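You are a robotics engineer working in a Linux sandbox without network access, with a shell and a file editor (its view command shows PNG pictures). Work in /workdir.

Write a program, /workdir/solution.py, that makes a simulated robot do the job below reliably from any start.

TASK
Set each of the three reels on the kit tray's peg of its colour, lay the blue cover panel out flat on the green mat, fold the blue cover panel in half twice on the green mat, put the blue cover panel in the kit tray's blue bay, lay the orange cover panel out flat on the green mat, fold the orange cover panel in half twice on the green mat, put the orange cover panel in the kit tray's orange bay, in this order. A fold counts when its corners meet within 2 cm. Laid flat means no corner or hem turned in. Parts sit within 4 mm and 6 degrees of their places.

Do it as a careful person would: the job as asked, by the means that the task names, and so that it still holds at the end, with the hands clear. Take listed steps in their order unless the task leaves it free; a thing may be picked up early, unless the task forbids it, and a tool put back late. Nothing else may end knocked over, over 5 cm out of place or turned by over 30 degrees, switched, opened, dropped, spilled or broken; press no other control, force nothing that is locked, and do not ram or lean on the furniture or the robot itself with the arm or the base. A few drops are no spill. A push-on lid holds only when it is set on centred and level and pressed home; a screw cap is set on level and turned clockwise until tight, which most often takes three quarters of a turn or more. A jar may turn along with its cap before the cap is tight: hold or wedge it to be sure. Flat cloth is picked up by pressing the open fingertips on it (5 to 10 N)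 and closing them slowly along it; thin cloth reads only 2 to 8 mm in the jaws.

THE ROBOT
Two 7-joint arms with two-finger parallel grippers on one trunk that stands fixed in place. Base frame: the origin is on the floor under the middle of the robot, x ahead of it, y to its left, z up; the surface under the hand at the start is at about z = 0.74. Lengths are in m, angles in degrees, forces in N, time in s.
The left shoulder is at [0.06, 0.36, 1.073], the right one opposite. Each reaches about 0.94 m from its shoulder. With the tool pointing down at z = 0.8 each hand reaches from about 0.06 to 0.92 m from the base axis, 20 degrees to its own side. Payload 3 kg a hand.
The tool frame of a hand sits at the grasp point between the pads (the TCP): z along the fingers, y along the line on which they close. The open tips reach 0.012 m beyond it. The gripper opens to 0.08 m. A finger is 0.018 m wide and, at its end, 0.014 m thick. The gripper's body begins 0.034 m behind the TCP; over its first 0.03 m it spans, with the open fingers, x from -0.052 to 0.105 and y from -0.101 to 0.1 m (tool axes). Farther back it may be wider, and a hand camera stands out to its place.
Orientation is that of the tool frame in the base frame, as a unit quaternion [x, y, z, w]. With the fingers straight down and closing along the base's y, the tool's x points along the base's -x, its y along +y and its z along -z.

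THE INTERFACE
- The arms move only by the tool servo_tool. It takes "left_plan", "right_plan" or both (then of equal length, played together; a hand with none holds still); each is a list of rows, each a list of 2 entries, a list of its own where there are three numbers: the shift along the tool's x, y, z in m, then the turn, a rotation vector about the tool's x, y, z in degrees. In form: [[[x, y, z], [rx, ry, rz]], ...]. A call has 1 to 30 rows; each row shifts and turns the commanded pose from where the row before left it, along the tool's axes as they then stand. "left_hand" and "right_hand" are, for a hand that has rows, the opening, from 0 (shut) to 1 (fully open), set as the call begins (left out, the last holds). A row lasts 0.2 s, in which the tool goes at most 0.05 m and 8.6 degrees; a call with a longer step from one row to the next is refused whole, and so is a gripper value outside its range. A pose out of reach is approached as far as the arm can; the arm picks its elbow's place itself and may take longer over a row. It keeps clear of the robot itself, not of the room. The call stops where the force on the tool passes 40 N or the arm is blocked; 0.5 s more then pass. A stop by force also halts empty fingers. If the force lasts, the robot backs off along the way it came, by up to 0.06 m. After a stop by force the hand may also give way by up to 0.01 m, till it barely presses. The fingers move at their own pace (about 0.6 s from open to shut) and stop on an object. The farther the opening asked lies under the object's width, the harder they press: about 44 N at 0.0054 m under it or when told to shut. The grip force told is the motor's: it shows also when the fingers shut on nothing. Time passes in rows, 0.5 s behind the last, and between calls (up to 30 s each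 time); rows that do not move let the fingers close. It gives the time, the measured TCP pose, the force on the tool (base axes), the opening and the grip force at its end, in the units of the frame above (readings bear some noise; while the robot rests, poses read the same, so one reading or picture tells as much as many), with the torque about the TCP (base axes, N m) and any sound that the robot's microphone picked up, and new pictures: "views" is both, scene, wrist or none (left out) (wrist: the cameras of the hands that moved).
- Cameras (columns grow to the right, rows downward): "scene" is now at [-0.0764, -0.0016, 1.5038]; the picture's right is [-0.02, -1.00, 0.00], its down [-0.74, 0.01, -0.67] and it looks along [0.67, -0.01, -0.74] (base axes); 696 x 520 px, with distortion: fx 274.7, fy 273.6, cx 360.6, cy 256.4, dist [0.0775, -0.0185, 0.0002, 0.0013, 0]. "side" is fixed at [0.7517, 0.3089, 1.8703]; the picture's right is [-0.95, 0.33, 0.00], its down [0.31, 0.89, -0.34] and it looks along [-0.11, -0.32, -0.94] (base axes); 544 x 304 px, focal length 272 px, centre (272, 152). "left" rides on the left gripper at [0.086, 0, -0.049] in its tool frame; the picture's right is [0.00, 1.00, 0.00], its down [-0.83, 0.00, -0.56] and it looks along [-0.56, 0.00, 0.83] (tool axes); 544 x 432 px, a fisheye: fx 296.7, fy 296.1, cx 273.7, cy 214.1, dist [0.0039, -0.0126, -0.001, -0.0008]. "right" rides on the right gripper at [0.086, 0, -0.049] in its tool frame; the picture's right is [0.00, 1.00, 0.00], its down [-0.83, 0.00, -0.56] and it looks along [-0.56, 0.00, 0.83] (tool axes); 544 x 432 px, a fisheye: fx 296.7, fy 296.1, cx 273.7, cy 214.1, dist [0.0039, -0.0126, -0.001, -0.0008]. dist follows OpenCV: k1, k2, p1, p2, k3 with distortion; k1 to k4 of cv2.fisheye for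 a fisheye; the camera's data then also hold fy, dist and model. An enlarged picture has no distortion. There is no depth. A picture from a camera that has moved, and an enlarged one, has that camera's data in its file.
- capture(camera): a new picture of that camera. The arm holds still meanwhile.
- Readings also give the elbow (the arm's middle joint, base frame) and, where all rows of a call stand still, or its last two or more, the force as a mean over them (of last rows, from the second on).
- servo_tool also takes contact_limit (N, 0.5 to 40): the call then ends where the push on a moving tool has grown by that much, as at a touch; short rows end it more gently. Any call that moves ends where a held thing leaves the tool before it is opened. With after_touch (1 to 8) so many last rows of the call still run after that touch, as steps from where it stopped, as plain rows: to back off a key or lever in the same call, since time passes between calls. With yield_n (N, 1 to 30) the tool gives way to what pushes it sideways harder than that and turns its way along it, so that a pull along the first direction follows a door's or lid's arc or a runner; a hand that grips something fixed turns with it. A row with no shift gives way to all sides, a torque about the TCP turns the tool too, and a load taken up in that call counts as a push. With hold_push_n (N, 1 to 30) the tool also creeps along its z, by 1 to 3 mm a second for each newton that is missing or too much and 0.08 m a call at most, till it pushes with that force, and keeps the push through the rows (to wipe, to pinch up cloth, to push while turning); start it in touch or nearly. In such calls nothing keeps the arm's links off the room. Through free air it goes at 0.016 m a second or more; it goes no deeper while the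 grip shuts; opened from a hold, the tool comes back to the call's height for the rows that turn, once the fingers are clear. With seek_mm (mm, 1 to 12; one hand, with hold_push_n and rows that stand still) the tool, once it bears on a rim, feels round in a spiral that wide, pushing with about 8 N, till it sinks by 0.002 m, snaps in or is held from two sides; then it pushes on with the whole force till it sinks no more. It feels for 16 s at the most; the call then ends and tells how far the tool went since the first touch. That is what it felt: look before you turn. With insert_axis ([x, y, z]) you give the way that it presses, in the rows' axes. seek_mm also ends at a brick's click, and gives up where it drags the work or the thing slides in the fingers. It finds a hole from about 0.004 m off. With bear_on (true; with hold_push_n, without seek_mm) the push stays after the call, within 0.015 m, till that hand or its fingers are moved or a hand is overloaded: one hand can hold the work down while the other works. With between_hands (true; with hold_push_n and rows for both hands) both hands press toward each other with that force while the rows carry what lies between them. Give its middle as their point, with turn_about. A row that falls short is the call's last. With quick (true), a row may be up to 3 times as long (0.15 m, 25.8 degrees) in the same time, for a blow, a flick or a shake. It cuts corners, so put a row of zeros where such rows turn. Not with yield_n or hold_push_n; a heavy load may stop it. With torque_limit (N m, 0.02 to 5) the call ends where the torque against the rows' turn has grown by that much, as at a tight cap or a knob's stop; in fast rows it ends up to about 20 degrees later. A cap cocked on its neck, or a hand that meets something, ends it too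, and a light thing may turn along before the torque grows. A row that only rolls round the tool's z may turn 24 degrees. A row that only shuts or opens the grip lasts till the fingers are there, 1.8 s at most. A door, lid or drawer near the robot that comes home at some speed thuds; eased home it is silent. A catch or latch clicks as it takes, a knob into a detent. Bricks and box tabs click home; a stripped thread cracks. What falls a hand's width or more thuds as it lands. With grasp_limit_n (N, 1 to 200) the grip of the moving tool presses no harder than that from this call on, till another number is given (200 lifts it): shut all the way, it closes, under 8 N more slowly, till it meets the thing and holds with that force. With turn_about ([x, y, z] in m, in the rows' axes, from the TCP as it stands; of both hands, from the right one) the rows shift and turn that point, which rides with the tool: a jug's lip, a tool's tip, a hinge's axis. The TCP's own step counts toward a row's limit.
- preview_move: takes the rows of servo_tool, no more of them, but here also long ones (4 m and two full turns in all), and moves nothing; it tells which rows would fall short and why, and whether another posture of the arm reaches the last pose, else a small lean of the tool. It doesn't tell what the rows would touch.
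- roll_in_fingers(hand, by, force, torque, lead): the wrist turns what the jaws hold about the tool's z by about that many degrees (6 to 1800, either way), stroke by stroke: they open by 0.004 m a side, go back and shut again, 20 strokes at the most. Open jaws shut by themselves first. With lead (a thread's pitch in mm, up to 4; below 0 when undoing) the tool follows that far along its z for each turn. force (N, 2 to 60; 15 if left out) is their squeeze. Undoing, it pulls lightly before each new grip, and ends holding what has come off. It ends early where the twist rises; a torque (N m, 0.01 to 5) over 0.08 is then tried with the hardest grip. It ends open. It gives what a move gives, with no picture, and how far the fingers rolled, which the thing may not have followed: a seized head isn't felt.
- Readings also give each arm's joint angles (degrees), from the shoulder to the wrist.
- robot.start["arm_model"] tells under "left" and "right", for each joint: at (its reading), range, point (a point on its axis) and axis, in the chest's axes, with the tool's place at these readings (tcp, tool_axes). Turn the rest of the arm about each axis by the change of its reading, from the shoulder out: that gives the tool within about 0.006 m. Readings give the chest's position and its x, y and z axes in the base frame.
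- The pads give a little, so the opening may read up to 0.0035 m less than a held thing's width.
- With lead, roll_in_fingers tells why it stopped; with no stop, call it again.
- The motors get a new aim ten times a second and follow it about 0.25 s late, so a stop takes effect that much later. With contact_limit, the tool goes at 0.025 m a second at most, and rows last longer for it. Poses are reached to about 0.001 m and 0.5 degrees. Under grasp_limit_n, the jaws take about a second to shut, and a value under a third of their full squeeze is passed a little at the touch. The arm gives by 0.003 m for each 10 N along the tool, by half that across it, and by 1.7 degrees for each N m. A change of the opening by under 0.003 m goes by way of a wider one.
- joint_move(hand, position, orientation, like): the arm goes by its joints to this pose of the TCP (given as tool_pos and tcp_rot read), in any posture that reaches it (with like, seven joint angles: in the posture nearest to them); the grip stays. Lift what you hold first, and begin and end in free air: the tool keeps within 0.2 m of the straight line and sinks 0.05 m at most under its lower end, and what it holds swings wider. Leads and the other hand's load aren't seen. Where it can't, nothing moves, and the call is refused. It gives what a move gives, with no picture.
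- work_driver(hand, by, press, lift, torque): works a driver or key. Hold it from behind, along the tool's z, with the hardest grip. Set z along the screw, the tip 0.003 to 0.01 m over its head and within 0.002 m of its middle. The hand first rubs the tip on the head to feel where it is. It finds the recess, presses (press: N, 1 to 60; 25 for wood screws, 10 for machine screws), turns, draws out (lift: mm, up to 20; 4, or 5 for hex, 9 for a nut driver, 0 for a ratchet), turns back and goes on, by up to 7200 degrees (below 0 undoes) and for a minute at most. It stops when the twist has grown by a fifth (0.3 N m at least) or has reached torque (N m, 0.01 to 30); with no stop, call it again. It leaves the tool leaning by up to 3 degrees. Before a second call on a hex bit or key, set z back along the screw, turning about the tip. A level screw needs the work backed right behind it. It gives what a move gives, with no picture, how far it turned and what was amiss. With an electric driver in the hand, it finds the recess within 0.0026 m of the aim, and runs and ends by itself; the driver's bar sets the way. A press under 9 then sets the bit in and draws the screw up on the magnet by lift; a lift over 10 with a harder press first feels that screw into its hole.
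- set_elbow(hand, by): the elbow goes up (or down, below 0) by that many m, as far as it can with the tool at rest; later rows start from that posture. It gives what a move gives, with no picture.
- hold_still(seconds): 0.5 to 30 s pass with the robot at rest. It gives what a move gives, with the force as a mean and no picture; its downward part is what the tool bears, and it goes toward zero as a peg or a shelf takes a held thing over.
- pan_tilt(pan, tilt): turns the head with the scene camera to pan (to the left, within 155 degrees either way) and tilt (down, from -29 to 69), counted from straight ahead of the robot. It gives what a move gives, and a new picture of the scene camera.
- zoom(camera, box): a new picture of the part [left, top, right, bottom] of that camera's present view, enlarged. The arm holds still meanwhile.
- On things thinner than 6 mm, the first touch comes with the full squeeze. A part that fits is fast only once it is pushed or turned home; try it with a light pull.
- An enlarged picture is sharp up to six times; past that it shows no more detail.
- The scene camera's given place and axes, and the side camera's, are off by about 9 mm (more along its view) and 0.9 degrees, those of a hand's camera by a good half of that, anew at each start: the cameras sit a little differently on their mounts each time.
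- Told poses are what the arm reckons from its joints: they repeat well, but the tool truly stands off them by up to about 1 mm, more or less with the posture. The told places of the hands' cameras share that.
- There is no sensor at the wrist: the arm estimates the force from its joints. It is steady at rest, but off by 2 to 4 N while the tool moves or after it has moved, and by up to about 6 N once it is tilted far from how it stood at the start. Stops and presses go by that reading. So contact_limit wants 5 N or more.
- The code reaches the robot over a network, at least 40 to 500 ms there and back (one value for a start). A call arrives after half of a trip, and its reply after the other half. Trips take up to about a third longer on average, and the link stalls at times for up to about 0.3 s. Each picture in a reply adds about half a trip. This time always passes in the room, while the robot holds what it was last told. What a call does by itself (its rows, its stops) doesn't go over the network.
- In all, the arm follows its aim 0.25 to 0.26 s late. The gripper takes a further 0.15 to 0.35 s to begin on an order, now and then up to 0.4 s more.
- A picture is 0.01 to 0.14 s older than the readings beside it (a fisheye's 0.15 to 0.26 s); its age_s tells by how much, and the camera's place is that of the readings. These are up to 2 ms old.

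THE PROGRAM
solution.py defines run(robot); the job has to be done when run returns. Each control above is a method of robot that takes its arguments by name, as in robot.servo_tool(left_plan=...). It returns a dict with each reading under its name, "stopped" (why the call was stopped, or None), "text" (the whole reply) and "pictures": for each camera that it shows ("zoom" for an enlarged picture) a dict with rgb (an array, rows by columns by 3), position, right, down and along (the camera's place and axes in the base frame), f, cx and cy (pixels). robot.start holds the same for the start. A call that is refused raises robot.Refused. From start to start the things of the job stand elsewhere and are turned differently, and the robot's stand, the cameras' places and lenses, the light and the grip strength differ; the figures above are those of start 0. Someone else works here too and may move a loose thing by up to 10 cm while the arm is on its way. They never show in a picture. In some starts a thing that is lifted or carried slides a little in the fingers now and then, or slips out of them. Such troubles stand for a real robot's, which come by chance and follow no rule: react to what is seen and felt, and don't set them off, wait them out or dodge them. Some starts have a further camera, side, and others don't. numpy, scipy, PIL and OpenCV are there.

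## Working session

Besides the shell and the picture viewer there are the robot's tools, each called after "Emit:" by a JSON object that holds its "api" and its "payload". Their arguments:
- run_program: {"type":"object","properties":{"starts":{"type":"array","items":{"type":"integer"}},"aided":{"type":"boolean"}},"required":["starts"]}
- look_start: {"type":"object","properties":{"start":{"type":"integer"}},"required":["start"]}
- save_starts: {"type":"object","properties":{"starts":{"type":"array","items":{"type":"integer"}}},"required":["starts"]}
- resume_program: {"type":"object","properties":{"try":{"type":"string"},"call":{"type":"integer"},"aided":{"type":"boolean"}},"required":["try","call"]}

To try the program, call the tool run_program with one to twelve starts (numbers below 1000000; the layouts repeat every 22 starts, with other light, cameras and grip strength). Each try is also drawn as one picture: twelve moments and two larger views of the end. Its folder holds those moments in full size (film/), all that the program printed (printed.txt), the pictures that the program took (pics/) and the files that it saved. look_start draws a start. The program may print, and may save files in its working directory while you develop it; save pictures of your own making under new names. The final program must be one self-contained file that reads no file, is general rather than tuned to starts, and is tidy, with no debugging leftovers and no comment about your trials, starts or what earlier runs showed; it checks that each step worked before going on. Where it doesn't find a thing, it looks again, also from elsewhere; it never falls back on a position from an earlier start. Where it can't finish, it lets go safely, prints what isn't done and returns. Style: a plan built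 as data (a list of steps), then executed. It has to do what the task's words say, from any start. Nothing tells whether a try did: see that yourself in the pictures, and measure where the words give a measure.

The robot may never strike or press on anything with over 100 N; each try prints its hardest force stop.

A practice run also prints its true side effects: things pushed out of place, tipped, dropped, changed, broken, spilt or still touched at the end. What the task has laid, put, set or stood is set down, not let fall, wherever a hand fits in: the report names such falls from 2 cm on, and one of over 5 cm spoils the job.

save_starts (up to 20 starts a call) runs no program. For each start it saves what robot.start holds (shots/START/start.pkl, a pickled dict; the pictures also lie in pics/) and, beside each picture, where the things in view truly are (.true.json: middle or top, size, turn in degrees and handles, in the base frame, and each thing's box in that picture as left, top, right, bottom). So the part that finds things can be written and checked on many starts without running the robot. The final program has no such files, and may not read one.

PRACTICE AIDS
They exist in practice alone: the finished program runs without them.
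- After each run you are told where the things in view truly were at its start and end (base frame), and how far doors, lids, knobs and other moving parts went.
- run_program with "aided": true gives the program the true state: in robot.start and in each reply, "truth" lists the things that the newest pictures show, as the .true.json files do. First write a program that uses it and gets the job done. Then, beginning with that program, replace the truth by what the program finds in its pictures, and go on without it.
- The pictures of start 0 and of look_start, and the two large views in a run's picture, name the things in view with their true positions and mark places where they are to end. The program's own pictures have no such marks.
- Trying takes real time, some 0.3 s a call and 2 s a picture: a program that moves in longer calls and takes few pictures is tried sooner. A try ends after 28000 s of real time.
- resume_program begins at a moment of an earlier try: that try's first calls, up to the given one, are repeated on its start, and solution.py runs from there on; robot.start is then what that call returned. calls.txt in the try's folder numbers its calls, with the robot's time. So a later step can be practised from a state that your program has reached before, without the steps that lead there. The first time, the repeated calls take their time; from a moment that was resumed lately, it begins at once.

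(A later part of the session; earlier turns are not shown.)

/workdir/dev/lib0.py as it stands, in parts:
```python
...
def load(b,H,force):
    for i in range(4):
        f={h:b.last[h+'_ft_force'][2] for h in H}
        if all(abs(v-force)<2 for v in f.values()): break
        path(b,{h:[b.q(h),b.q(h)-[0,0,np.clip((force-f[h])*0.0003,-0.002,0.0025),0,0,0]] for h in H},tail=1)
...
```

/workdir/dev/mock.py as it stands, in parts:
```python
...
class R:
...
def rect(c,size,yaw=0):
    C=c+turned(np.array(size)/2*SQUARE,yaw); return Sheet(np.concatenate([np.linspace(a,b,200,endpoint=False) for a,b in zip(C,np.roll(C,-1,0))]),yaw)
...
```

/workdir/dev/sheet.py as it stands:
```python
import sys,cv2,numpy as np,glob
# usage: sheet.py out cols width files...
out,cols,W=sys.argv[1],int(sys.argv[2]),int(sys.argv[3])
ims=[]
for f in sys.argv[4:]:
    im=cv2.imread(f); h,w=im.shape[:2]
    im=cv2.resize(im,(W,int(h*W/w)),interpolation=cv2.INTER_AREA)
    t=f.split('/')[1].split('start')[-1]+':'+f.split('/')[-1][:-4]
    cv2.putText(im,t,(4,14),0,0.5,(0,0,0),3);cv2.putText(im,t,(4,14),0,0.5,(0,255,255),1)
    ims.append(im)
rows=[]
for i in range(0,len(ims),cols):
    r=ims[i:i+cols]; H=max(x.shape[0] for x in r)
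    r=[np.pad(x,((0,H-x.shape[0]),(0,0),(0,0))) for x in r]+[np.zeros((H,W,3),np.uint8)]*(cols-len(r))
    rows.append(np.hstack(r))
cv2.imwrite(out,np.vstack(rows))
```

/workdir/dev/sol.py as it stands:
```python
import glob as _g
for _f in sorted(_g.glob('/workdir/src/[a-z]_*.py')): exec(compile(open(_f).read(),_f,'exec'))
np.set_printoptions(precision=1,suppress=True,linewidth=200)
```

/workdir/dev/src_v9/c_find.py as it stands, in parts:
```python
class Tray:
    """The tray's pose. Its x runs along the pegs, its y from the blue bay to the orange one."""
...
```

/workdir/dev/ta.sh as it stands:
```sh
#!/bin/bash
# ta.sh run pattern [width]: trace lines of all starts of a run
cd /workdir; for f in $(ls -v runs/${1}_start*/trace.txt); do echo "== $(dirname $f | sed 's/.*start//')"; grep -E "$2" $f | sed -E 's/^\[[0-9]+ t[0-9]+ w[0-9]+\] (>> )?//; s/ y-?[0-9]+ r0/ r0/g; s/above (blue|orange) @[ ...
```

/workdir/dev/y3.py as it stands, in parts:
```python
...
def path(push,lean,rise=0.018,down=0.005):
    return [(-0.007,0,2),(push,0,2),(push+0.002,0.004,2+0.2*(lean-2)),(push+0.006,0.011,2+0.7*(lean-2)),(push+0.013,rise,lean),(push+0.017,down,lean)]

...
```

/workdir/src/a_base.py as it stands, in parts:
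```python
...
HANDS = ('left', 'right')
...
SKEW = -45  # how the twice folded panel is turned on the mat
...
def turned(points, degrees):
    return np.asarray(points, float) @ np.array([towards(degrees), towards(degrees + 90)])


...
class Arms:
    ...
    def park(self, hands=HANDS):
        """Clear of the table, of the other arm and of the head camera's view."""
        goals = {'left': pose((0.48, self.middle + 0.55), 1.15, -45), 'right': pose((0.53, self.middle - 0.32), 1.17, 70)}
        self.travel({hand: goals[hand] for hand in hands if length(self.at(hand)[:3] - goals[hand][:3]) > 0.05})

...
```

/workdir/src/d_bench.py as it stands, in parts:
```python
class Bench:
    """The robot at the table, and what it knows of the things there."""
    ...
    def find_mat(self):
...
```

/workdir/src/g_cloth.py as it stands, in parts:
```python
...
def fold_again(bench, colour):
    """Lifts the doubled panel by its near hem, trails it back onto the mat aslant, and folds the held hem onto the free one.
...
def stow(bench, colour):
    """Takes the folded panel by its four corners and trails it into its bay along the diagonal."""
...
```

```bash
cd /workdir && dev/ta.sh 081 '>> (VAR|fold1|open|shut|elbow|flat|fold2|stowed)|TROUBLE|STOP' 170
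```

```text
== 1
VARIANT {'clamp': 0.007}
fold1 H near -7,-1 far -7,3 ang -0.6 top15
open -1,34,34 9,39,46 264,29,1 257,32,0 top46 o0.5
shut -11,46,28 -1,40,40 247,19,0 241,24,0 top40 o0.48 w 1.8 2.1
elbow 272,-544,1240 -> 264,-522,1270 tool -0,0,-0
flat 202,10,108 217,5,111 -6,-11,-8 -3,-3,-4 top111 o0.43 seen -8,-11
fold2 M19 -17,-3,6 -10,-7,6 -13,-7,-12 -13,-3,-8 top29 o0.27 seen -15,-7 -50 154,183
open M49 -19,131,34 -18,119,48 9,124,8 11,130,14 top48 o0.26
shut M47 2,124,50 0,117,50 -1,119,3 6,131,9 top50 o0.25 w 2.4
elbow 336,-450,1222 -> 160,-285,1375 tool -1,0,-0
stowed M135 -57,-74,41 -40,-81,29 71,-50,6 -46,-45,10 top68 o0.25 seen 3,5 6 168,206 0.26
== 2
VARIANT {'clamp': 0.01, 'up': 0.013}
STOP mount_reel row 3 (right hand): it sank and bears again, or is held from two side r:117,-387,53 r0.50 F0 w48.0
take_reel TROUBLE the hand met something on its way to the blue reel r:79,-12,62 r0.62 F3 w80.0
mount_reel TROUBLE the hand met something on its way to the blue reel r:79,-12,62 r0.62 F3 w80.0
STOP sink row 4 (left hand): the force on the tool passed its limit at 40 N (th l:-136,-9,16 r0.39 F-0 w39.4 r:118,1,15 r0.65 F2 w38.6
fold1 H near -7,-0 far -7,4 ang -1.2 top15
open 2,-92,38 14,-89,49 264,-102,1 257,-98,0 top49 o0.5
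shut -8,-83,31 1,-89,44 250,-110,1 241,-105,0 top44 o0.48 w 2.0 2.3
elbow 257,-389,1332 -> 214,-339,1360 tool 0,0,0
== 4
VARIANT {'clamp': 0.007}
pinch TROUBLE the fingers did not get hold of the cloth l:-130,-5,15 r0.46 F8 w2.0 r:123,3,14 r0.67 F4 w0.0
fold1 H near -5,-1 far -8,3 ang -4.3 top16
open 8,-66,16 -2,-62,41 255,-87,1 247,-83,0 top45 o0.49
shut 1,-67,24 -8,-60,47 244,-92,0 242,-83,0 top47 o0.49 w 2.0 2.3
elbow 289,-450,1288 -> 271,-420,1315 tool 0,-0,0
flat 212,-4,96 218,3,120 -0,-25,-12 -0,-13,-7 top120 o0.44 seen -4,-29
fold2 M29 -2,-28,-16 -7,-32,-3 -9,-17,-24 -10,-8,-18 top48 o0.27 seen -9,-32 -53 158,184
open M78 9,44,33 -21,46,47 -30,63,-29 -17,65,-11 top53 o0.26
shut M70 -2,40,29 -21,41,48 -40,62,-16 -21,58,1 top52 o0.26 w 2.3
elbow 333,-359,1253 -> 200,-246,1345 tool -0,1,0
stowed M133 -62,-80,2 -48,-84,6 67,-49,2 -37,-17,2 top71 o0.28 seen -4,3 2 178,185 0.28
== 5
VARIANT {'clamp': 0.01, 'up': 0.013}
STOP slide row 10 (right hand): the force on the tool passed its limit at 40 N ( r:-9,71,15 r0.62 F-0 w80.0
fold1 H near -7,-1 far -7,3 ang -1.0 top15
open -1,-28,44 3,-27,41 263,-36,1 256,-33,0 top44 o0.5
shut 0,-27,39 1,-25,37 262,-35,1 255,-32,0 top39 o0.5 w 1.9 1.9
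elbow 300,-484,1256 -> 287,-453,1289 tool -0,0,-0
flat 212,4,108 212,6,105 -10,1,-8 -15,15,-3 top108 o0.44 seen -13,-1
fold2 M23 -10,-0,-9 -3,1,-1 -11,2,-9 -20,16,-6 top41 o0.28 seen -8,2 -46 155,180
open M37 5,77,23 10,71,57 6,77,21 -7,92,40 top57 o0.26
shut M29 -13,79,41 -3,70,50 4,78,23 -4,95,45 top50 o0.25 w 2.5
elbow 341,-389,1237 -> 220,-260,1339 tool 1,-0,-0
stowed M29 -83,-80,4 -70,-83,8 -78,-69,2 -85,-62,21 top40 o0.27 seen -7,-6 -9 167,192 0.28
== 7
VARIANT {'clamp': 0.007}
STOP sink row 4 (left hand): the force on the tool passed its limit at 40 N (th l:-129,-3,16 r0.47 F0 w38.7 r:123,-2,14 r0.60 F2 w39.0
STOP sink row 3 (left hand): the force on the tool passed its limit at 40 N (th l:-129,-4,16 r0.47 F2 w38.7 r:123,-1,14 r0.60 F2 w39.0
STOP sink row 3 (left hand): the force on the tool passed its limit at 40 N (th l:-129,-3,15 r0.47 F2 w38.7 r:123,-1,15 r0.60 F1 w39.0
pinch TROUBLE the fingers did not get hold of the cloth l:-128,-4,16 r0.47 F1 w0.0 r:123,-1,14 r0.60 F8 w1.8
fold1 H near -6,1 far -7,5 ang -0.2 top16
open 2,-23,31 11,-20,45 266,-27,0 259,-22,0 top45 o0.5
shut -2,-10,38 -0,-21,35 259,-26,1 251,-23,0 top38 o0.49 w 1.8 2.0
elbow 289,-482,1272 -> 277,-460,1296 tool 0,-0,-0
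flat 214,15,111 213,3,107 -10,-8,-10 -5,-1,-3 top111 o0.44 seen -13,-10
fold2 M12 -22,-1,-2 -11,-3,-4 -17,-3,-9 -16,3,-5 top28 o0.28 seen -23,1 -45 153,183
open M38 3,85,25 -13,76,50 5,79,17 3,85,22 top52 o0.26
shut M41 -10,84,26 -20,74,48 4,79,15 2,85,22 top49 o0.25 w 3.0
elbow 334,-376,1250 -> 196,-268,1355 tool -0,1,1
stowed M23 -68,-72,4 -61,-87,9 -58,-66,4 -57,-64,7 top29 o0.26 seen 1,-9 -1 149,189 0.27
== 8
VARIANT {'clamp': 0.01, 'up': 0.013}
fold1 H near -7,-2 far -7,3 ang -0.6 top16
open 11,-31,35 13,-27,35 268,-33,1 261,-30,0 top35 o0.5
shut 3,-29,33 4,-27,32 266,-33,1 259,-30,0 top33 o0.5 w 1.8 2.0
elbow 297,-485,1260 -> 284,-454,1291 tool 0,1,0
flat 213,2,103 213,3,101 -17,-2,-15 -15,3,-8 top103 o0.46 seen -22,-8
fold2 M19 -15,-2,-13 -7,-3,-5 -21,-2,-17 -20,3,-13 top46 o0.27 seen -15,0 -47 157,177
open M44 -3,78,56 8,71,59 15,85,18 -6,86,54 top59 o0.24
shut M43 -8,77,54 -5,71,53 9,82,16 -10,86,54 top54 o0.24 w 2.9
elbow 342,-386,1235 -> 223,-260,1338 tool 0,0,0
stowed M22 -71,-85,21 -57,-85,19 -70,-79,6 -78,-77,21 top36 o0.27 seen -1,-3 -0 161,184 0.29
== 10
VARIANT {'clamp': 0.007}
STOP mount_reel row 3 (right hand): it sank and bears again, or is held from two side r:104,-211,68 r0.64 F2 w35.4
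fold1 H near -6,-1 far -6,8 ang -0.6 top15
open 4,20,31 7,22,32 267,16,1 261,24,0 top32 o0.5
shut -0,20,29 1,23,28 263,19,1 258,25,0 top29 o0.5 w 2.0 2.0
elbow 317,-498,1220 -> 310,-479,1245 tool 1,1,0
flat 213,3,102 213,4,101 -19,3,-12 -18,15,-6 top102 o0.45 seen -24,-2
fold2 M14 -21,3,-12 -14,3,-4 -21,5,-13 -21,13,-10 top35 o0.27 seen -15,4 -44 146,186
open M39 6,88,20 -3,85,54 6,86,16 2,94,23 top54 o0.25
shut M33 1,88,23 -7,83,53 1,86,23 1,94,23 top53 o0.24 w 3.2
elbow 333,-413,1244 -> 235,-279,1337 tool 1,1,-0
stowed M21 -78,-76,2 -71,-84,8 -72,-74,2 -71,-63,4 top35 o0.25 seen -1,-7 -4 152,195 0.28
== 12
VARIANT {'clamp': 0.01, 'up': 0.013}
fold1 H near -6,-0 far -7,5 ang -0.6 top15
open 2,23,42 7,24,40 266,16,1 259,21,0 top42 o0.5
shut -0,24,39 2,25,36 263,17,1 254,20,0 top39 o0.5 w 1.9 1.9
elbow 301,-515,1229 -> 293,-495,1257 tool 1,1,-0
flat 213,4,110 213,3,105 -14,1,-11 -14,11,-5 top110 o0.45 seen -17,-4
fold2 M14 -19,2,-12 -13,1,-3 -19,3,-12 -21,10,-10 top30 o0.27 seen -17,2 -43 150,185
open M40 9,87,22 6,82,59 9,87,19 7,92,24 top59 o0.25
shut M33 -16,87,45 -4,78,55 5,88,25 4,92,26 top55 o0.24 w 3.0
elbow 342,-449,1212 -> 207,-301,1359 tool -0,1,0
stowed M23 -78,-79,2 -65,-84,4 -70,-65,2 -72,-62,2 top32 o0.27 seen -1,-1 -3 157,189 0.28
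== 13
VARIANT {'clamp': 0.007}
fold1 H near -7,-2 far -7,3 ang -0.8 top15
open -2,-81,39 2,-80,36 264,-87,1 257,-84,0 top39 o0.5
shut -2,-81,34 -1,-79,32 259,-89,1 252,-86,0 top34 o0.49 w 1.8 2.2
elbow 274,-450,1302 -> 256,-416,1328 tool -1,0,-0
flat 213,-1,109 213,1,106 -9,-9,-12 -9,4,-7 top109 o0.43 seen -14,-12
fold2 M18 -9,-10,-15 -3,-11,-9 -12,-9,-16 -17,1,-10 top42 o0.28 seen -9,-4 -47 160,181
open M41 5,72,20 -5,68,54 8,70,15 -10,80,30 top54 o0.25
shut M39 -17,72,41 -13,65,51 3,70,16 -7,84,46 top51 o0.25 w 3.2
elbow 327,-333,1259 -> 171,-211,1341 tool 0,1,-0
stowed M25 -71,-84,2 -65,-89,4 -75,-71,2 -81,-71,10 top26 o0.27 seen -1,-9 -3 159,191 0.28
== 14
VARIANT {'clamp': 0.01, 'up': 0.013}
take_reel TROUBLE the hand met something on its way to the black reel r:18,-127,46 r0.51 F-2 w80.1
mount_reel TROUBLE the hand met something on its way to the black reel r:18,-127,46 r0.51 F-2 w80.1
fold1 H near -6,-1 far -7,2 ang -0.8 top15
open 2,-76,43 7,-74,41 265,-83,1 258,-81,0 top43 o0.5
shut -0,-75,41 2,-72,38 262,-82,1 255,-81,0 top41 o0.5 w 1.8 1.8
elbow 271,-449,1306 -> 253,-415,1330 tool 0,0,-1
flat 214,5,110 214,7,106 -9,-7,-14 -7,-0,-8 top110 o0.45 seen -12,-12
fold2 M16 -11,-7,-14 -4,-7,-5 -16,-5,-16 -15,-1,-13 top41 o0.26 seen -8,-4 -44 151,179
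open M44 9,73,20 1,73,57 12,79,15 8,79,20 top57 o0.24
shut M45 5,71,22 -3,70,57 8,78,14 6,80,20 top57 o0.23 w 3.2
elbow 328,-337,1258 -> 191,-227,1341 tool 1,1,-0
stowed M23 -77,-80,2 -71,-84,4 -79,-65,2 -79,-63,3 top45 o0.25 seen -8,-6 3 161,192 0.27
== 17
VARIANT {'clamp': 0.007}
STOP mount_reel row 8 (right hand): the held thing left the tool; the commanded pose  r:119,-243,144 r0.56 F0 w0.0
mount_reel TROUBLE a move was stopped in row 8 (right hand): the held thing left the tool; the commanded pose is now the measured one r:119,-243,144 r0.56 F0 w0.0
fold1 H near -6,-0 far -7,4 ang -0.8 top15
open -2,-77,39 1,-77,36 265,-85,1 258,-81,0 top39 o0.51
shut -3,-77,37 -1,-75,34 261,-83,1 252,-81,0 top37 o0.5 w 2.0 2.0
elbow 273,-450,1304 -> 255,-416,1329 tool -0,-0,-0
flat 213,4,110 214,5,105 -11,-2,-9 -7,5,-5 top110 o0.42 seen -13,-6
fold2 M11 -16,3,-10 -6,1,-6 -14,-2,-12 -14,4,-10 top39 o0.26 seen -9,2 -48 146,183
open M36 3,86,21 -10,67,49 5,77,18 4,82,21 top50 o0.24
shut M39 -20,74,32 -14,64,49 4,75,16 2,84,22 top50 o0.23 w 3.6
elbow 326,-329,1259 -> 220,-244,1333 tool 0,-0,-0
stowed M24 -75,-88,15 -64,-95,19 -69,-77,11 -68,-72,14 top39 o0.25 seen -17,-6 4 160,194 0.26
== 20
VARIANT {'clamp': 0.01, 'up': 0.013}
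STOP pinch row 1 (left hand): the force on the tool passed its limit at 40 N (th l:-129,-4,16 r0.53 F1 w33.9 r:124,-0,14 r0.75 F0 w28.1
pinch TROUBLE the fingers did not get hold of the cloth l:-129,-5,15 r0.53 F-0 w0.0 r:125,-0,14 r0.75 F0 w0.0
fold1 H near -6,-2 far -7,4 ang -0.8 top15
open 5,-81,40 9,-77,40 265,-85,1 258,-81,0 top40 o0.5
shut 2,-79,37 3,-76,36 263,-83,1 258,-80,0 top37 o0.5 w 2.0 2.0
elbow 295,-441,1285 -> 278,-405,1312 tool 0,-0,-0
flat 213,3,107 213,5,105 -17,-0,-13 -15,7,-8 top107 o0.45 seen -21,-6
fold2 M14 -16,-2,-15 -10,-3,-7 -18,-0,-16 -20,4,-13 top24 o0.27 seen -12,1 -43 145,184
open M44 10,79,18 -4,79,55 13,82,15 10,87,18 top57 o0.25
shut M47 8,79,18 -18,74,50 10,78,12 8,86,18 top53 o0.24 w 3.5
elbow 292,-273,1286 -> 230,-213,1310 tool 0,-0,0
stowed M33 -87,-81,11 -73,-88,14 -61,-67,2 -69,-57,4 top34 o0.26 seen -10,-7 -6 160,190 0.28
```

```bash
cd /workdir && grep -E 'MOVE|TROUBLE' runs/081_start2/trace.txt | cut -c1-900; for s in 2 4 7 20 5 12; do echo == $s; grep -E 'press|pinch|STOP|gather|jm' runs/081_start$s/trace.txt | awk '/STOP sink|pinch|gather/{print prev; print} {prev=$0}' | uniq | cut -c1-200 | head -14; done; ls runs/081_start12/ | tail -22 | tr '\n' ' '
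```

```text
[36 t55 w96] take_reel TROUBLE the hand met something on its way to the blue reel r:79,-12,62 y72 r0.62 F3 w80.0
[36 t55 w96] mount_reel TROUBLE the hand met something on its way to the blue reel r:79,-12,62 y72 r0.62 F3 w80.0
[142 t231 w540] MOVE the left hand fell short of [  0.402   0.273   1.044 -90.    -13.     10.   ]  time_s: 230.8 left_tool_pos: [0.3625, 0.1694, 0.9139] left_tcp_rot: [0.704, 0.702, -0.067, 0.09] left_ft_force: [0.6, -0.9, -1.0] left_moment: [-0.03, 0.08, -0.15] left_gripper_width: 0.002 left_grasp_force: 26.0 left_joint angles: [38.3, 6.4, -18.1, 137.5, -154.9, -32.7, 89.5] left_elbow: [0.165, 0.3098, 1.378] left hand out of reach, approached as far as the arm can: row 4 (row 4: joint 6 at its end (1 is at the sh [([38.3, 6.4, -18.1, 137.5, -154.9, -32.7, 89.5], [0.165, 0.3098, 1.378]), ([-33.5, 26.4, 80.6, 140.9, -37.6, 29.2, -14.1], [0.232, -0.376, 1.3499])]
== 2
[109 t169 w305] jm l [-45, 56, 91, 155, -90, 66, -64] [0.3029, 0.4838, 1.2529] err -0,1,-1
[113 t174 w321] STOP sink row 4 (left hand): the force on the tool passed its limit at 40 N (th l:-136,-9,16 y-178 r0.39 F-0 w39.4 r:118,1,15 y182 r0.65 F2 w38.6
[115 t177 w329] press l:-134,-10,15 y-177 r0.39 F6 w39.4 r:118,1,15 y182 r0.65 F7 w38.2 j6 [61, 45]
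[117 t182 w346] pinch l:-134,-11,15 y-178 r0.39 F6 w2.0 r:118,1,15 y183 r0.66 F7 w2.0
[118 t182 w347] >> gather 0,-14 -2,13 2,15 0,-12 top 14
== 4
[113 t183 w301] press l:-130,-4,15 y-179 r0.46 F7 w38.9 r:122,2,14 y181 r0.67 F7 w38.9 j6 [62, 47]
[115 t189 w326] pinch TROUBLE the fingers did not get hold of the cloth l:-130,-5,15 y-179 r0.46 F8 w2.0 r:123,3,14 y181 r0.67 F4 w0.0
[130 t214 w369] press l:-127,-3,15 y-179 r0.46 F10 w38.9 r:122,2,15 y181 r0.67 F6 w38.9 j6 [62, 46]
[132 t220 w392] pinch l:-128,-3,15 y-179 r0.46 F14 w2.0 r:123,2,14 y181 r0.67 F6 w1.7
[133 t220 w394] >> gather -2,-13 0,14 0,14 -1,-11 top 27
== 7
[89 t171 w279] jm r [10, 30, 23, 111, -10, 49, -143] [0.2731, -0.2892, 1.31] err -0,-0,0
[94 t183 w301] STOP sink row 4 (left hand): the force on the tool passed its limit at 40 N (th l:-129,-3,16 y-179 r0.47 F0 w38.7 r:123,-2,14 y181 r0.60 F2 w39.0
[97 t188 w317] STOP sink row 3 (left hand): the force on the tool passed its limit at 40 N (th l:-129,-4,16 y-179 r0.47 F2 w38.7 r:123,-1,14 y181 r0.60 F2 w39.0
[100 t193 w334] STOP sink row 3 (left hand): the force on the tool passed its limit at 40 N (th l:-129,-3,15 y-179 r0.47 F2 w38.7 r:123,-1,15 y181 r0.60 F1 w39.0
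[104 t200 w354] press l:-129,-4,15 y-179 r0.47 F1 w38.7 r:122,-1,14 y181 r0.60 F7 w39.0 j6 [24, 39]
[106 t206 w373] pinch TROUBLE the fingers did not get hold of the cloth l:-128,-4,16 y-179 r0.47 F1 w0.0 r:123,-1,14 y181 r0.60 F8 w1.8
[121 t234 w426] press l:-127,-4,15 y-179 r0.47 F10 w39.0 r:132,2,14 y181 r0.61 F7 w38.5 j6 [64, 39]
[123 t239 w448] pinch l:-128,-4,15 y-179 r0.47 F9 w1.8 r:132,3,14 y181 r0.61 F5 w2.0
[124 t239 w451] >> gather -5,-19 0,16 -1,15 -4,-11 top 27
== 20
[126 t216 w352] press l:-128,-5,15 y-179 r0.53 F8 w38.9 r:125,-0,14 y181 r0.75 F7 w38.1 j6 [44, 64]
[127 t217 w356] STOP pinch row 1 (left hand): the force on the tool passed its limit at 40 N (th l:-129,-4,16 y-179 r0.53 F1 w33.9 r:124,-0,14 y181 r0.75 F0 w28.1
[128 t218 w359] pinch TROUBLE the fingers did not get hold of the cloth l:-129,-5,15 y-179 r0.53 F-0 w0.0 r:125,-0,14 y181 r0.75 F0 w0.0
[142 t242 w405] press l:-127,-6,15 y-179 r0.54 F8 w38.8 r:125,-1,14 y181 r0.75 F6 w39.1 j6 [44, 64]
[144 t247 w421] pinch l:-128,-6,15 y-179 r0.53 F27 w2.0 r:125,-1,14 y181 r0.75 F4 w1.8
[145 t247 w424] >> gather -1,-16 0,15 1,16 -1,-13 top 14
== 5
[120 t191 w320] press l:-127,-2,15 y-180 r0.53 F9 w39.1 r:123,-1,15 y180 r0.69 F7 w38.4 j6 [47, 50]
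[122 t197 w341] pinch l:-127,-2,15 y-180 r0.53 F8 w1.9 r:124,-2,15 y180 r0.69 F6 w1.5
[123 t197 w343] >> gather -3,-16 0,16 1,16 0,-13 top 15
== 12
[127 t211 w380] press l:-130,-5,15 y-179 r0.54 F8 w38.8 r:122,-0,14 y181 r0.62 F7 w38.8 j6 [47, 40]
[129 t217 w400] pinch l:-130,-6,15 y-179 r0.54 F6 w1.5 r:122,-0,14 y181 r0.62 F7 w1.9
[130 t217 w403] >> gather -4,-21 0,14 2,16 -3,-14 top 14
my_100_see_panel.png my_101_see_panel.png my_110_see_panel.png my_118_see_panel.png my_119_see_panel.png my_120_see_panel.png my_130_pinch.png my_139_see_from_above.png my_145_shut_on.png my_151_shut_on.png my_157_see_tip.png my_166_see_from_above.png my_168_overview.png my_172_shut_on.png my_178_shut_on.png my_184_release_hem.png my_190_see_from_above.png my_192_run.png pics printed.txt solution.py trace.txt 
```

```bash
cd /workdir && rm -f dev/s.png; F=""; for s in 12 1 20; do F="$F $(ls -v runs/081_start$s/my_*shut_on.png | tail -2) $(ls -v runs/081_start$s/my_*release_hem.png | tail -1) $(ls -v runs/081_start$s/my_*see_from_above.png | tail -1)"; done; echo $F; python dev/sheet.py dev/s.png 4 480 $F
```

```text
runs/081_start12/my_172_shut_on.png runs/081_start12/my_178_shut_on.png runs/081_start12/my_184_release_hem.png runs/081_start12/my_190_see_from_above.png runs/081_start1/my_162_shut_on.png runs/081_start1/my_168_shut_on.png runs/081_start1/my_174_release_hem.png runs/081_start1/my_180_see_from_above.png runs/081_start20/my_187_shut_on.png runs/081_start20/my_193_shut_on.png runs/081_start20/my_199_release_hem.png runs/081_start20/my_205_see_from_above.png
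```

View /workdir/dev/s.png

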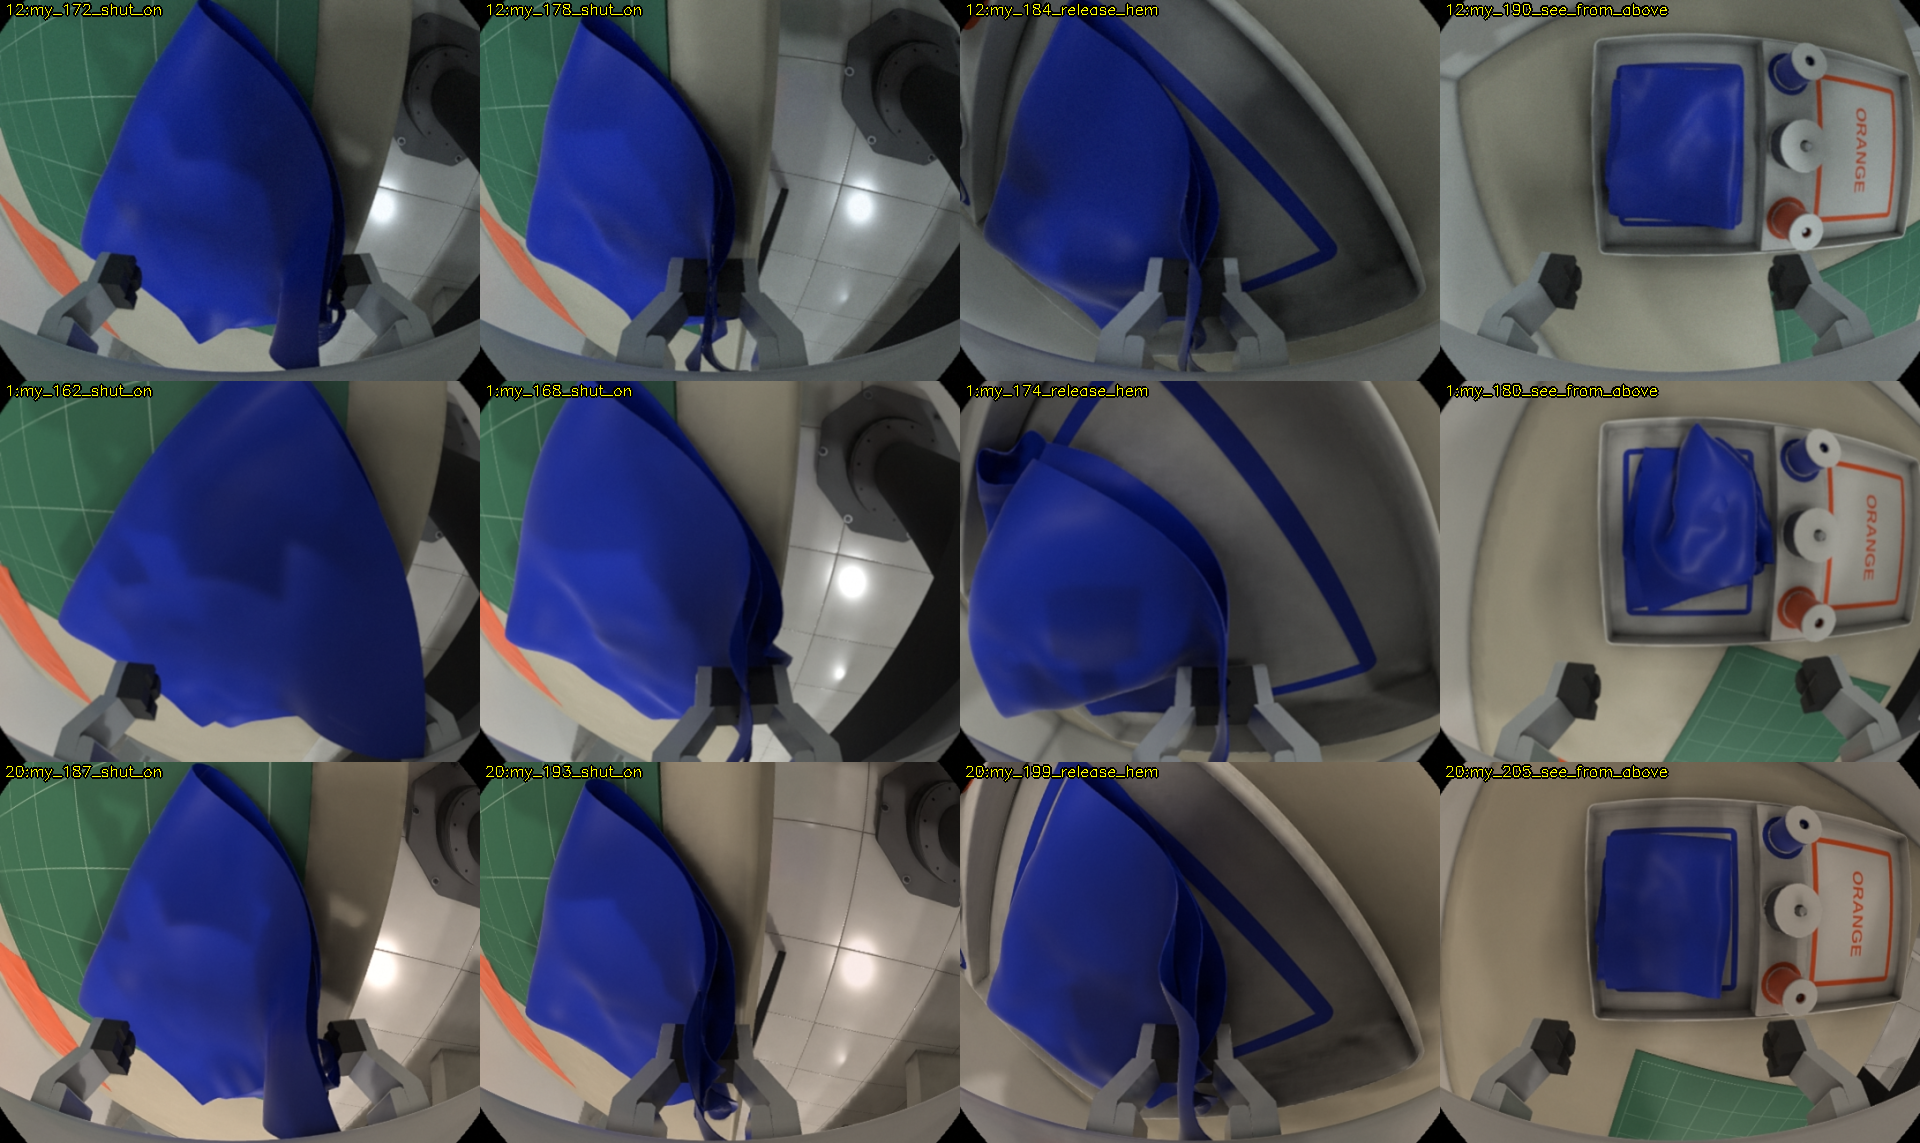

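```bash
cd /workdir && for f in runs/081_start*/trace.txt; do echo $f $(tail -1 $f | cut -d']' -f1) $(stat -c %y $f | cut -c12-19); done; for s in 2 1 7 13; do echo == $s; sed -n '/fold1/,$p' runs/081_start$s/trace.txt | grep -E 'jm|risen|overh' | cut -c1-160; done; cat dev/servo.py; cat dev/s4.py; python - <<'E'
import pickle
print(pickle.load(open('/workdir/shots/2/start.pkl','rb'))['arm_model']['left']['range'])
E
```

```text
runs/081_start1/trace.txt [181 t324 w1232 12:55:22
runs/081_start10/trace.txt [192 t358 w1366 12:58:17
runs/081_start12/trace.txt [191 t341 w1280 12:56:09
runs/081_start13/trace.txt [193 t350 w1280 12:56:08
runs/081_start14/trace.txt [178 t362 w1315 12:57:26
runs/081_start17/trace.txt [167 t287 w1108 12:53:58
runs/081_start2/trace.txt [150 t251 w677 12:46:05
runs/081_start20/trace.txt [206 t371 w1359 12:58:07
runs/081_start4/trace.txt [194 t343 w1244 12:55:31
runs/081_start5/trace.txt [184 t320 w1142 12:54:31
runs/081_start7/trace.txt [185 t382 w1437 12:58:46
runs/081_start8/trace.txt [198 t373 w1401 12:58:53
== 2
[129 t209 w409] jm r [-40, 28, 68, 148, -73, 18, 0] [0.2461, -0.4138, 1.336] err -0,-0,-0
[130 t212 w414] jm l [-77, 54, 83, 157, -90, 40, -10] [0.1991, 0.596, 1.2499] err -0,-0,-0
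[140 t228 w496] >> overhangs 12,20
[149 t246 w672] jm r [12, -14, 0, 120, 0, 74, -58] [0.0609, -0.36, 1.4001] err 1,0,-0
[150 t251 w677] jm l [-26, -12, -4, 121, -1, 72, -75] [0.0679, 0.3711, 1.399] err 0,-0,0
== 1
[131 t223 w444] jm r [-67, 54, 82, 154, -91, 41, -3] [0.2389, -0.5697, 1.247] err 0,-0,-0
[132 t226 w447] jm l [-61, 55, 81, 151, -91, 42, 1] [0.261, 0.552, 1.244] err 0,0,-1
[142 t241 w552] >> overhangs 10,18
[153 t266 w806] jm l [-7, -24, -1, 132, 0, 72, -52] [0.004, 0.3538, 1.3951] err -0,0,-0
[155 t272 w813] jm r [50, 16, 0, 115, 2, 74, 4] [0.166, -0.2352, 1.355] err 0,-0,-0
[157 t275 w820] jm r [-10, -15, -1, 120, 0, 75, -82] [0.0588, -0.3612, 1.4] err 0,0,0
[159 t279 w828] jm r [-45, 58, 83, 143, -86, 61, 7] [0.3109, -0.4949, 1.2328] err 0,0,-1
[169 t295 w974] >> overhangs 38
[179 t321 w1226] jm r [8, 18, -6, 118, -34, 41, -84] [0.2339, -0.3432, 1.3491] err -0,-0,-0
[181 t324 w1232] jm r [-10, -15, -1, 120, 0, 74, -81] [0.059, -0.3611, 1.3999] err -1,-1,0
== 7
[135 t268 w532] jm r [-55, 46, 78, 150, -87, 34, 3] [0.263, -0.5112, 1.28] err 0,0,0
[136 t272 w538] jm l [-70, 54, 82, 155, -91, 40, -5] [0.227, 0.5799, 1.2469] err -0,-0,0
[146 t290 w679] >> overhangs 12,17
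[157 t319 w934] jm l [-20, -20, -1, 128, 0, 72, -65] [0.0321, 0.351, 1.3979] err -1,-0,-0
[159 t324 w943] jm r [51, 22, 2, 106, 3, 77, 7] [0.179, -0.2079, 1.3359] err -0,-0,-0
[161 t328 w950] jm r [1, -16, 0, 122, 0, 75, -69] [0.0501, -0.3602, 1.399] err 0,1,0
[163 t332 w956] jm r [-30, 49, 76, 135, -78, 55, 9] [0.3181, -0.4158, 1.265] err 0,0,0
[173 t351 w1108] >> overhangs 38
[183 t380 w1431] jm r [18, 8, -8, 131, -36, 44, -69] [0.1809, -0.3341, 1.3752] err -0,-0,0
[185 t382 w1437] jm r [1, -17, 0, 122, 0, 74, -69] [0.0489, -0.36, 1.399] err 1,-0,-0
== 13
[143 t249 w474] jm r [-53, 35, 75, 150, -80, 24, 0] [0.2442, -0.4699, 1.3191] err 0,-0,0
[144 t253 w477] jm l [-69, 54, 82, 154, -90, 41, -4] [0.232, 0.576, 1.2479] err -0,-0,-0
[154 t268 w618] >> overhangs 12,21
[165 t294 w853] jm l [-25, -16, -1, 125, 0, 72, -71] [0.051, 0.3569, 1.3989] err 1,-0,-0
[167 t298 w859] jm r [51, 34, 1, 87, 2, 84, 7] [0.2121, -0.1689, 1.2901] err 1,-1,0
[169 t301 w865] jm r [7, -16, 0, 121, 0, 74, -63] [0.0521, -0.361, 1.4] err -0,0,0
[171 t304 w870] jm r [-19, 43, 69, 130, -71, 50, 8] [0.3088, -0.3639, 1.284] err -1,0,0
[181 t320 w1007] >> overhangs 32
[191 t348 w1274] jm r [8, 19, -2, 113, -26, 61, -52] [0.2391, -0.338, 1.345] err 0,0,1
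[193 t350 w1280] jm r [7, -16, 0, 121, 0, 75, -63] [0.0529, -0.3609, 1.4001] err 0,-0,0
from ik import *
def jac(hand,j):
    p,R,P,A=fk(hand,j); return p,R,P,np.vstack([np.cross(A,p-P).T,A.T])
def servo(hand,j,way,W=np.ones(7),bias=0,pref=None,out=None):
    j=np.array(j,float); lo,hi=np.array(M[hand]['range']).T
    for a,b in zip(way[:-1],way[1:]):
        n=max(1,int(max(length((b-a)[:3])/0.01,length((b-a)[3:])/2)))
        for q in np.linspace(a,b,n+1)[1:]:
            for it in range(2):
                p,R,P,J=jac(hand,j); e=np.r_[q[:3]-p,(attitude(q)*Rotation.from_matrix(R).inv()).as_rotvec()]
                Ji=(W[:,None]*J.T)@np.linalg.inv(J@(W[:,None]*J.T)+1e-5*np.eye(6)); d=np.degrees(Ji@e)
                if bias and it==0: d+=(np.eye(7)-Ji@J)@(bias*(pref-j))
                j=j+d
            if out is not None: out.append((q,j.copy(),P[3]))
    return j
def jj(j): return str(np.round(j).astype(int).tolist()).replace(' ','')
if __name__=='__main__':
    print(M['right']['range'],M['right']['at'])
    mat=np.array([.49,-.085]); rim=.30; handy=0.0
    holds=side_by_side(np.array([rim,mat[1]+.112]),0,TABLE_Z); skew=-48; corner=np.array([rim-.022,handy-.02])
    for hand,j0,sp,obs in (('right',[-36,58,67,150,-125,50,37],.021,'[-64,50,117,153,-48,45,49] [-63,52,64,146,-72,27,21] [-8,41,58,145,-98,51,87]'),('left',[-48,59,67,156,-130,49,32],.152,'[-52,67,106,129,-43,94,-57] [-2,81,71,74,-58,84,-71] [-51,75,63,141,-104,39,-49]')):
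        h=holds[hand]; b=Hold(corner+turned((0,sp),skew),skew+180,skew-90*SIDE[hand],SPLAY,TABLE_Z)
        w1=[h.pose(.01,.01,22,.08),h.pose(.01,.01,22)]+[h.pose(*s) for s in ((0.03, 0.04, 15), (0.08, 0.10, 5), (0.13, 0.19, 0), (0.17, 0.29, -10))]+[b.pose(-u,up,l) for u,up,l in((0.05, 0.29, 15), (-0.015, 0.28, 15))]
        w2=w1[-1:]+[b.pose(-u,up,l) for u,up,l in((-0.005, 0.24, 15), (0.05, 0.205, 15), (0.115, 0.163, 15), (0.17, 0.121, 15), (0.21, 0.082, 15), (0.24, 0.05, 15))]
        w3=w2[-1:]+[b.pose(-u,up,l) for u,up,l in((0.19, 0.085, 5), (0.14, 0.124, 0),(.105,.084,-5),(.05,.036,-12),(.027,.011,-18))]
        print('obs',obs)
        for bias in (0,0.002,0.005):
            j=j0; s=''
            for w in (w1,w2,w3): j=servo(hand,j,w,bias=bias,pref=np.array([0,0,0,120,0,50,0])); s+=' '+jj(j)
            print(bias,s)
exec(open('dev/s2.py').read().split('for mat in')[0])
for mat in ((.44,.065),(.49,.015),(.44,-.135)):
    for tx in (.66,.70,.74):
        for up,lean in ((10,18),(10,12),(0,15)): print(mat,tx,up,lean,stow(mat,tx,-.335,0,up,lean,0).split(' | ',2)[2])
[[-164.0, 164.0], [-99.0, 99.0], [-164.0, 164.0], [6.0, 174.0], [-164.0, 164.0], [-33.0, 179.0], [-209.0, 119.0]]
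```

```bash
cd /workdir && cat dev/ik.py | head -30 && cat > dev/kin.py <<'E'
# kinematic dry run of fold_again and stow with the pseudo-inverse servo
import sys; sys.path.insert(0,'dev')
src=open('dev/mock.py').read().split('CNT=[0]')[0]; exec(src)
def fkj(model,j):
    turns=Rotation.from_rotvec(np.radians(j-model['at'])[:,None]*model['axis']).as_matrix(); axes,shift,P,A=np.eye(3),np.zeros(3),[],[]
    for t,p,a in zip(turns,model['point'],model['axis']):
        P.append(axes@p+shift); A.append(axes@a); axes=axes@t; shift=P[-1]-axes@p
    c=np.array([0,0,1.0727]); p=axes@model['tcp']+shift+c; P=np.array(P)+c; A=np.array(A)
    return p,axes@np.transpose(model['tool_axes']),P,np.vstack([np.cross(A,p-P).T,A.T])
class K(R):
    def __init__(s,st): R.__init__(s,st); s.j={h:np.array(st[h+'_joint angles'],float) for h in HANDS}; s.k=[]
    def conv(s,h,p,q,n=2):
        for _ in range(n):
            pp,Rm,P,J=fkj(s.start['arm_model'][h],s.j[h]); e=np.r_[p-pp,(q*Rotation.from_matrix(Rm).inv()).as_rotvec()]
            s.j[h]=s.j[h]+np.degrees(J.T@np.linalg.solve(J@J.T+1e-5*np.eye(6),e))
        s.k.append((h,s.j[h].copy(),P[3]))
    def servo_tool(s,**k):
        for h in HANDS:
            p=np.array(s.s[h+'_tool_pos']); q=Rotation.from_quat(s.s[h+'_tcp_rot'])
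            for d,r in k.get(h+'_plan',[]):
                for f in (.5,1): s.conv(h,p+f*q.apply(d),q*Rotation.from_rotvec(f*np.array(r),degrees=True))
                p=p+q.apply(d); q=q*Rotation.from_rotvec(r,degrees=True)
        return R.servo_tool(s,**k)
    def joint_move(s,hand,position,orientation,like):
        s.j[hand]=np.array(like); s.conv(hand,np.array(position),Rotation.from_quat(orientation),4); return R.joint_move(s,hand,position,orientation,like)
    def set_elbow(s,hand,by):
        m=s.start['arm_model'][hand]; p0,R0,P,J=fkj(m,s.j[hand]); z=P[3,2]+by
        for _ in range(100):
            p,Rm,P,J=fkj(m,s.j[hand]); n=np.linalg.svd(J)[2][-1]; up=fkj(m,s.j[hand]+n)[2][3,2]-P[3,2]
            if P[3,2]>=z or abs(up)<0.0003: break
            s.j[hand]=s.j[hand]+2*n*np.sign(up); s.conv(hand,p0,Rotation.from_matrix(R0))
        return dict(s.s,stopped=None)
    def tell(s,my):
        o=''
        for h in HANDS:
            L=[k for k in s.k if k[0]==h]
            if L: J=np.array([k[1] for k in L]); E=np.array([k[2] for k in L]); o+=f" {h[0]}: j4<{J[:,3].max():.0f} j6>{J[:,5].min():.0f} j5 {J[:,4].min():.0f}..{J[:,4].max():.0f} j3<{np.abs(J[:,2]).max():.0f}"+(f" wall {E[:,1].min()-my+.615:.3f}" if h=='right' else '')
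        s.k=[]; return o
def trial(m,handy=None,stack=None):
    global see_from_above,see_tip
    r=K(pickle.load(open('shots/2/start.pkl','rb'))); b=Bench(r); m=np.array(m); b.eyes.calibrate=lambda rise: m; b.find_mat()
    if handy is not None: b.handy=handy
    if stack is not None: b.stack_at[1]=stack
    b.tray=Tray(m+(.1,-.37),90); b.arms.park(); r.k=[]; out=[]
    b.cloth=rect(np.array([b.table[0,0]-.012+.14,b.handy]),(.28,.172))
    see_from_above=lambda b,c,xy,hint: out.append('\n    rest'+r.tell(m[1])) or rect(b.stack_at+turned((.0725,.086),SKEW),(.145,.172),hint); see_tip=lambda b,c,aim: aim
    re=b.arms.raise_elbow; b.arms.raise_elbow=lambda h,by: (out.append('\n    take'+r.tell(m[1])),re(h,by))
    fold_again(b,'blue')
    if len(sys.argv)>1: b.arms.park(); r.k=[]; stow(b,'blue')
    print(m,f'handy {b.handy:.3f} stack {b.stack_at[1]:.3f}',*out)
if __name__=='__main__':
    for m in ((.44,.065),(.44,-.035),(.44,-.135),(.49,.015),(.49,-.085),(.54,-.035),(.59,.015)): trial(m)
    for hy in (.015,0,-.02): trial((.44,.065),hy,.11)
E
python dev/kin.py
```

```text
import pickle,sys,numpy as np
sys.path.insert(0,'/workdir/dev')
import glob
ns={}
exec(''.join(open(f).read() for f in sorted(glob.glob('/workdir/src/[a-z]_*.py'))),ns); globals().update(ns)
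S=pickle.load(open('/workdir/shots/0/start.pkl','rb')); M=S['arm_model']; CH=np.array(S['chest position'])
def fk(hand,j):
    m=M[hand]; R=np.eye(3); t=CH.copy(); pts=[]; axs=[]
    for a,p,d in zip(m['axis'],m['point'],np.radians(np.array(j)-m['at'])):
        pts.append(R@p+t); axs.append(R@a); r=Rotation.from_rotvec(np.array(a)*d).as_matrix(); t=t+R@(p-r@p); R=R@r
    return R@m['tcp']+t,R@np.array(m['tool_axes']).T,np.array(pts),np.array(axs)
def swivel(hand,P):
    s,e,w=P[0],P[3],P[4]; u=unit(w-s); side=unit(np.cross(u,(0,0,1))); up=np.cross(side,u)
    return -SIDE[hand]*math.degrees(math.atan2((e-s)@side,(e-s)@up))
def ik(hand,q,sw,j0=None):
    out=heading(q[:2]-SHOULDER[hand]); lo,hi=np.array(M[hand]['range']).T
    if j0 is None: j0=[-SIDE[hand]*out-sw,10+sw/2,sw,130,-sw/2,50,-SIDE[hand]*(out-wrap(q[3],easy_yaw(hand,q)))]
    def f(j):
        p,R,P,A=fk(hand,j); return [*(p-q[:3])*300,*(attitude(q).inv()*Rotation.from_matrix(R)).as_rotvec(degrees=True),0.3*(swivel(hand,P)-sw)]
    r=least_squares(f,np.clip(j0,lo+1,hi-1),bounds=(lo,hi)); return r.x,r.cost
def show(hand,q,sw):
    j,c=ik(hand,q,sw); p,R,P,A=fk(hand,j); return f"{hand[0]} sw{sw} {np.round(j).astype(int).tolist()} elbow {np.round(P[3],2).tolist()} wrist {np.round(P[4],2).tolist()}"+(f' COST {c:.1f}' if c>0.05 else '')
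if __name__=='__main__':
    for j,h in (([52,6,-5,149,-36,19,84],'left'),([102,35,-48,145,138,16,-166],'right'),([74,28,-14,156,16,-25,-46],'left')):
        p,R,P,A=fk(h,j); print(np.round(p,3),np.round(P[3],3),round(swivel(h,P)))
    for mx in (0.44,0.49,0.59):
        print('hem, mat_x',mx)
        for hand,y in (('right',-0.0965),('left',0.035)):
            hold=Hold(np.array([mx-0.19,y]),0,-90*SIDE[hand],-13,TABLE_Z)
            for sw in (-40,-20,0,20,40,60): print(show(hand,hold.pose(-0.022,-0.019,22,0.08),sw))
[0.4 0.1] handy 0.035 stack 0.135 
    take l: j4<167 j6>42 j5 -137..-91 j3<84 r: j4<154 j6>14 j5 -126..-70 j3<72 wall 0.127 
    rest l: j4<161 j6>46 j5 -109..-42 j3<118 r: j4<157 j6>6 j5 -69..2 j3<113 wall 0.158
[ 0.4 -0. ] handy 0.000 stack 0.035 
    take l: j4<162 j6>43 j5 -133..-91 j3<82 r: j4<161 j6>30 j5 -131..-85 j3<81 wall 0.129 
    rest l: j4<156 j6>43 j5 -113..-42 j3<114 r: j4<158 j6>9 j5 -89..-36 j3<123 wall 0.159
[ 0.4 -0.1] handy -0.035 stack -0.015 
    take l: j4<157 j6>45 j5 -129..-91 j3<81 r: j4<167 j6>42 j5 -137..-91 j3<83 wall 0.159 
    rest l: j4<152 j6>44 j5 -113..-44 j3<111 r: j4<163 j6>18 j5 -98..-44 j3<124 wall 0.184
[0.5 0. ] handy 0.000 stack 0.085 
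    take l: j4<158 j6>43 j5 -134..-88 j3<82 r: j4<155 j6>19 j5 -132..-73 j3<76 wall 0.128 
    rest l: j4<151 j6>45 j5 -105..-44 j3<112 r: j4<152 j6>10 j5 -76..-17 j3<113 wall 0.152
[ 0.5 -0.1] handy 0.000 stack -0.015 
    take l: j4<158 j6>43 j5 -134..-88 j3<82 r: j4<158 j6>43 j5 -134..-88 j3<82 wall 0.131 
    rest l: j4<149 j6>42 j5 -107..-44 j3<107 r: j4<156 j6>25 j5 -99..-44 j3<118 wall 0.166
[ 0.5 -0. ] handy 0.000 stack 0.035 
    take l: j4<152 j6>43 j5 -132..-85 j3<81 r: j4<151 j6>30 j5 -131..-77 j3<78 wall 0.129 
    rest l: j4<143 j6>44 j5 -100..-45 j3<106 r: j4<146 j6>19 j5 -87..-31 j3<110 wall 0.159
[0.6 0. ] handy 0.000 stack 0.085 
    take l: j4<146 j6>42 j5 -129..-82 j3<79 r: j4<145 j6>20 j5 -127..-64 j3<69 wall 0.128 
    rest l: j4<135 j6>46 j5 -94..-45 j3<104 r: j4<139 j6>19 j5 -71..-8 j3<93 wall 0.151
[0.4 0.1] handy 0.015 stack 0.110 
    take l: j4<164 j6>43 j5 -135..-92 j3<83 r: j4<156 j6>10 j5 -129..-67 j3<73 wall 0.127 
    rest l: j4<160 j6>45 j5 -111..-42 j3<117 r: j4<160 j6>5 j5 -67..-6 j3<120 wall 0.156
[0.4 0.1] handy 0.000 stack 0.110 
    take l: j4<162 j6>43 j5 -133..-91 j3<82 r: j4<159 j6>7 j5 -131..-62 j3<74 wall 0.126 
    rest l: j4<160 j6>46 j5 -111..-42 j3<117 r: j4<161 j6>5 j5 -68..-7 j3<120 wall 0.147
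[0.4 0.1] handy -0.020 stack 0.110 
    take l: j4<159 j6>44 j5 -131..-91 j3<82 r: j4<162 j6>2 j5 -134..-54 j3<78 wall 0.126 
    rest l: j4<160 j6>47 j5 -111..-42 j3<117 r: j4<164 j6>4 j5 -68..-8 j3<120 wall 0.134
```

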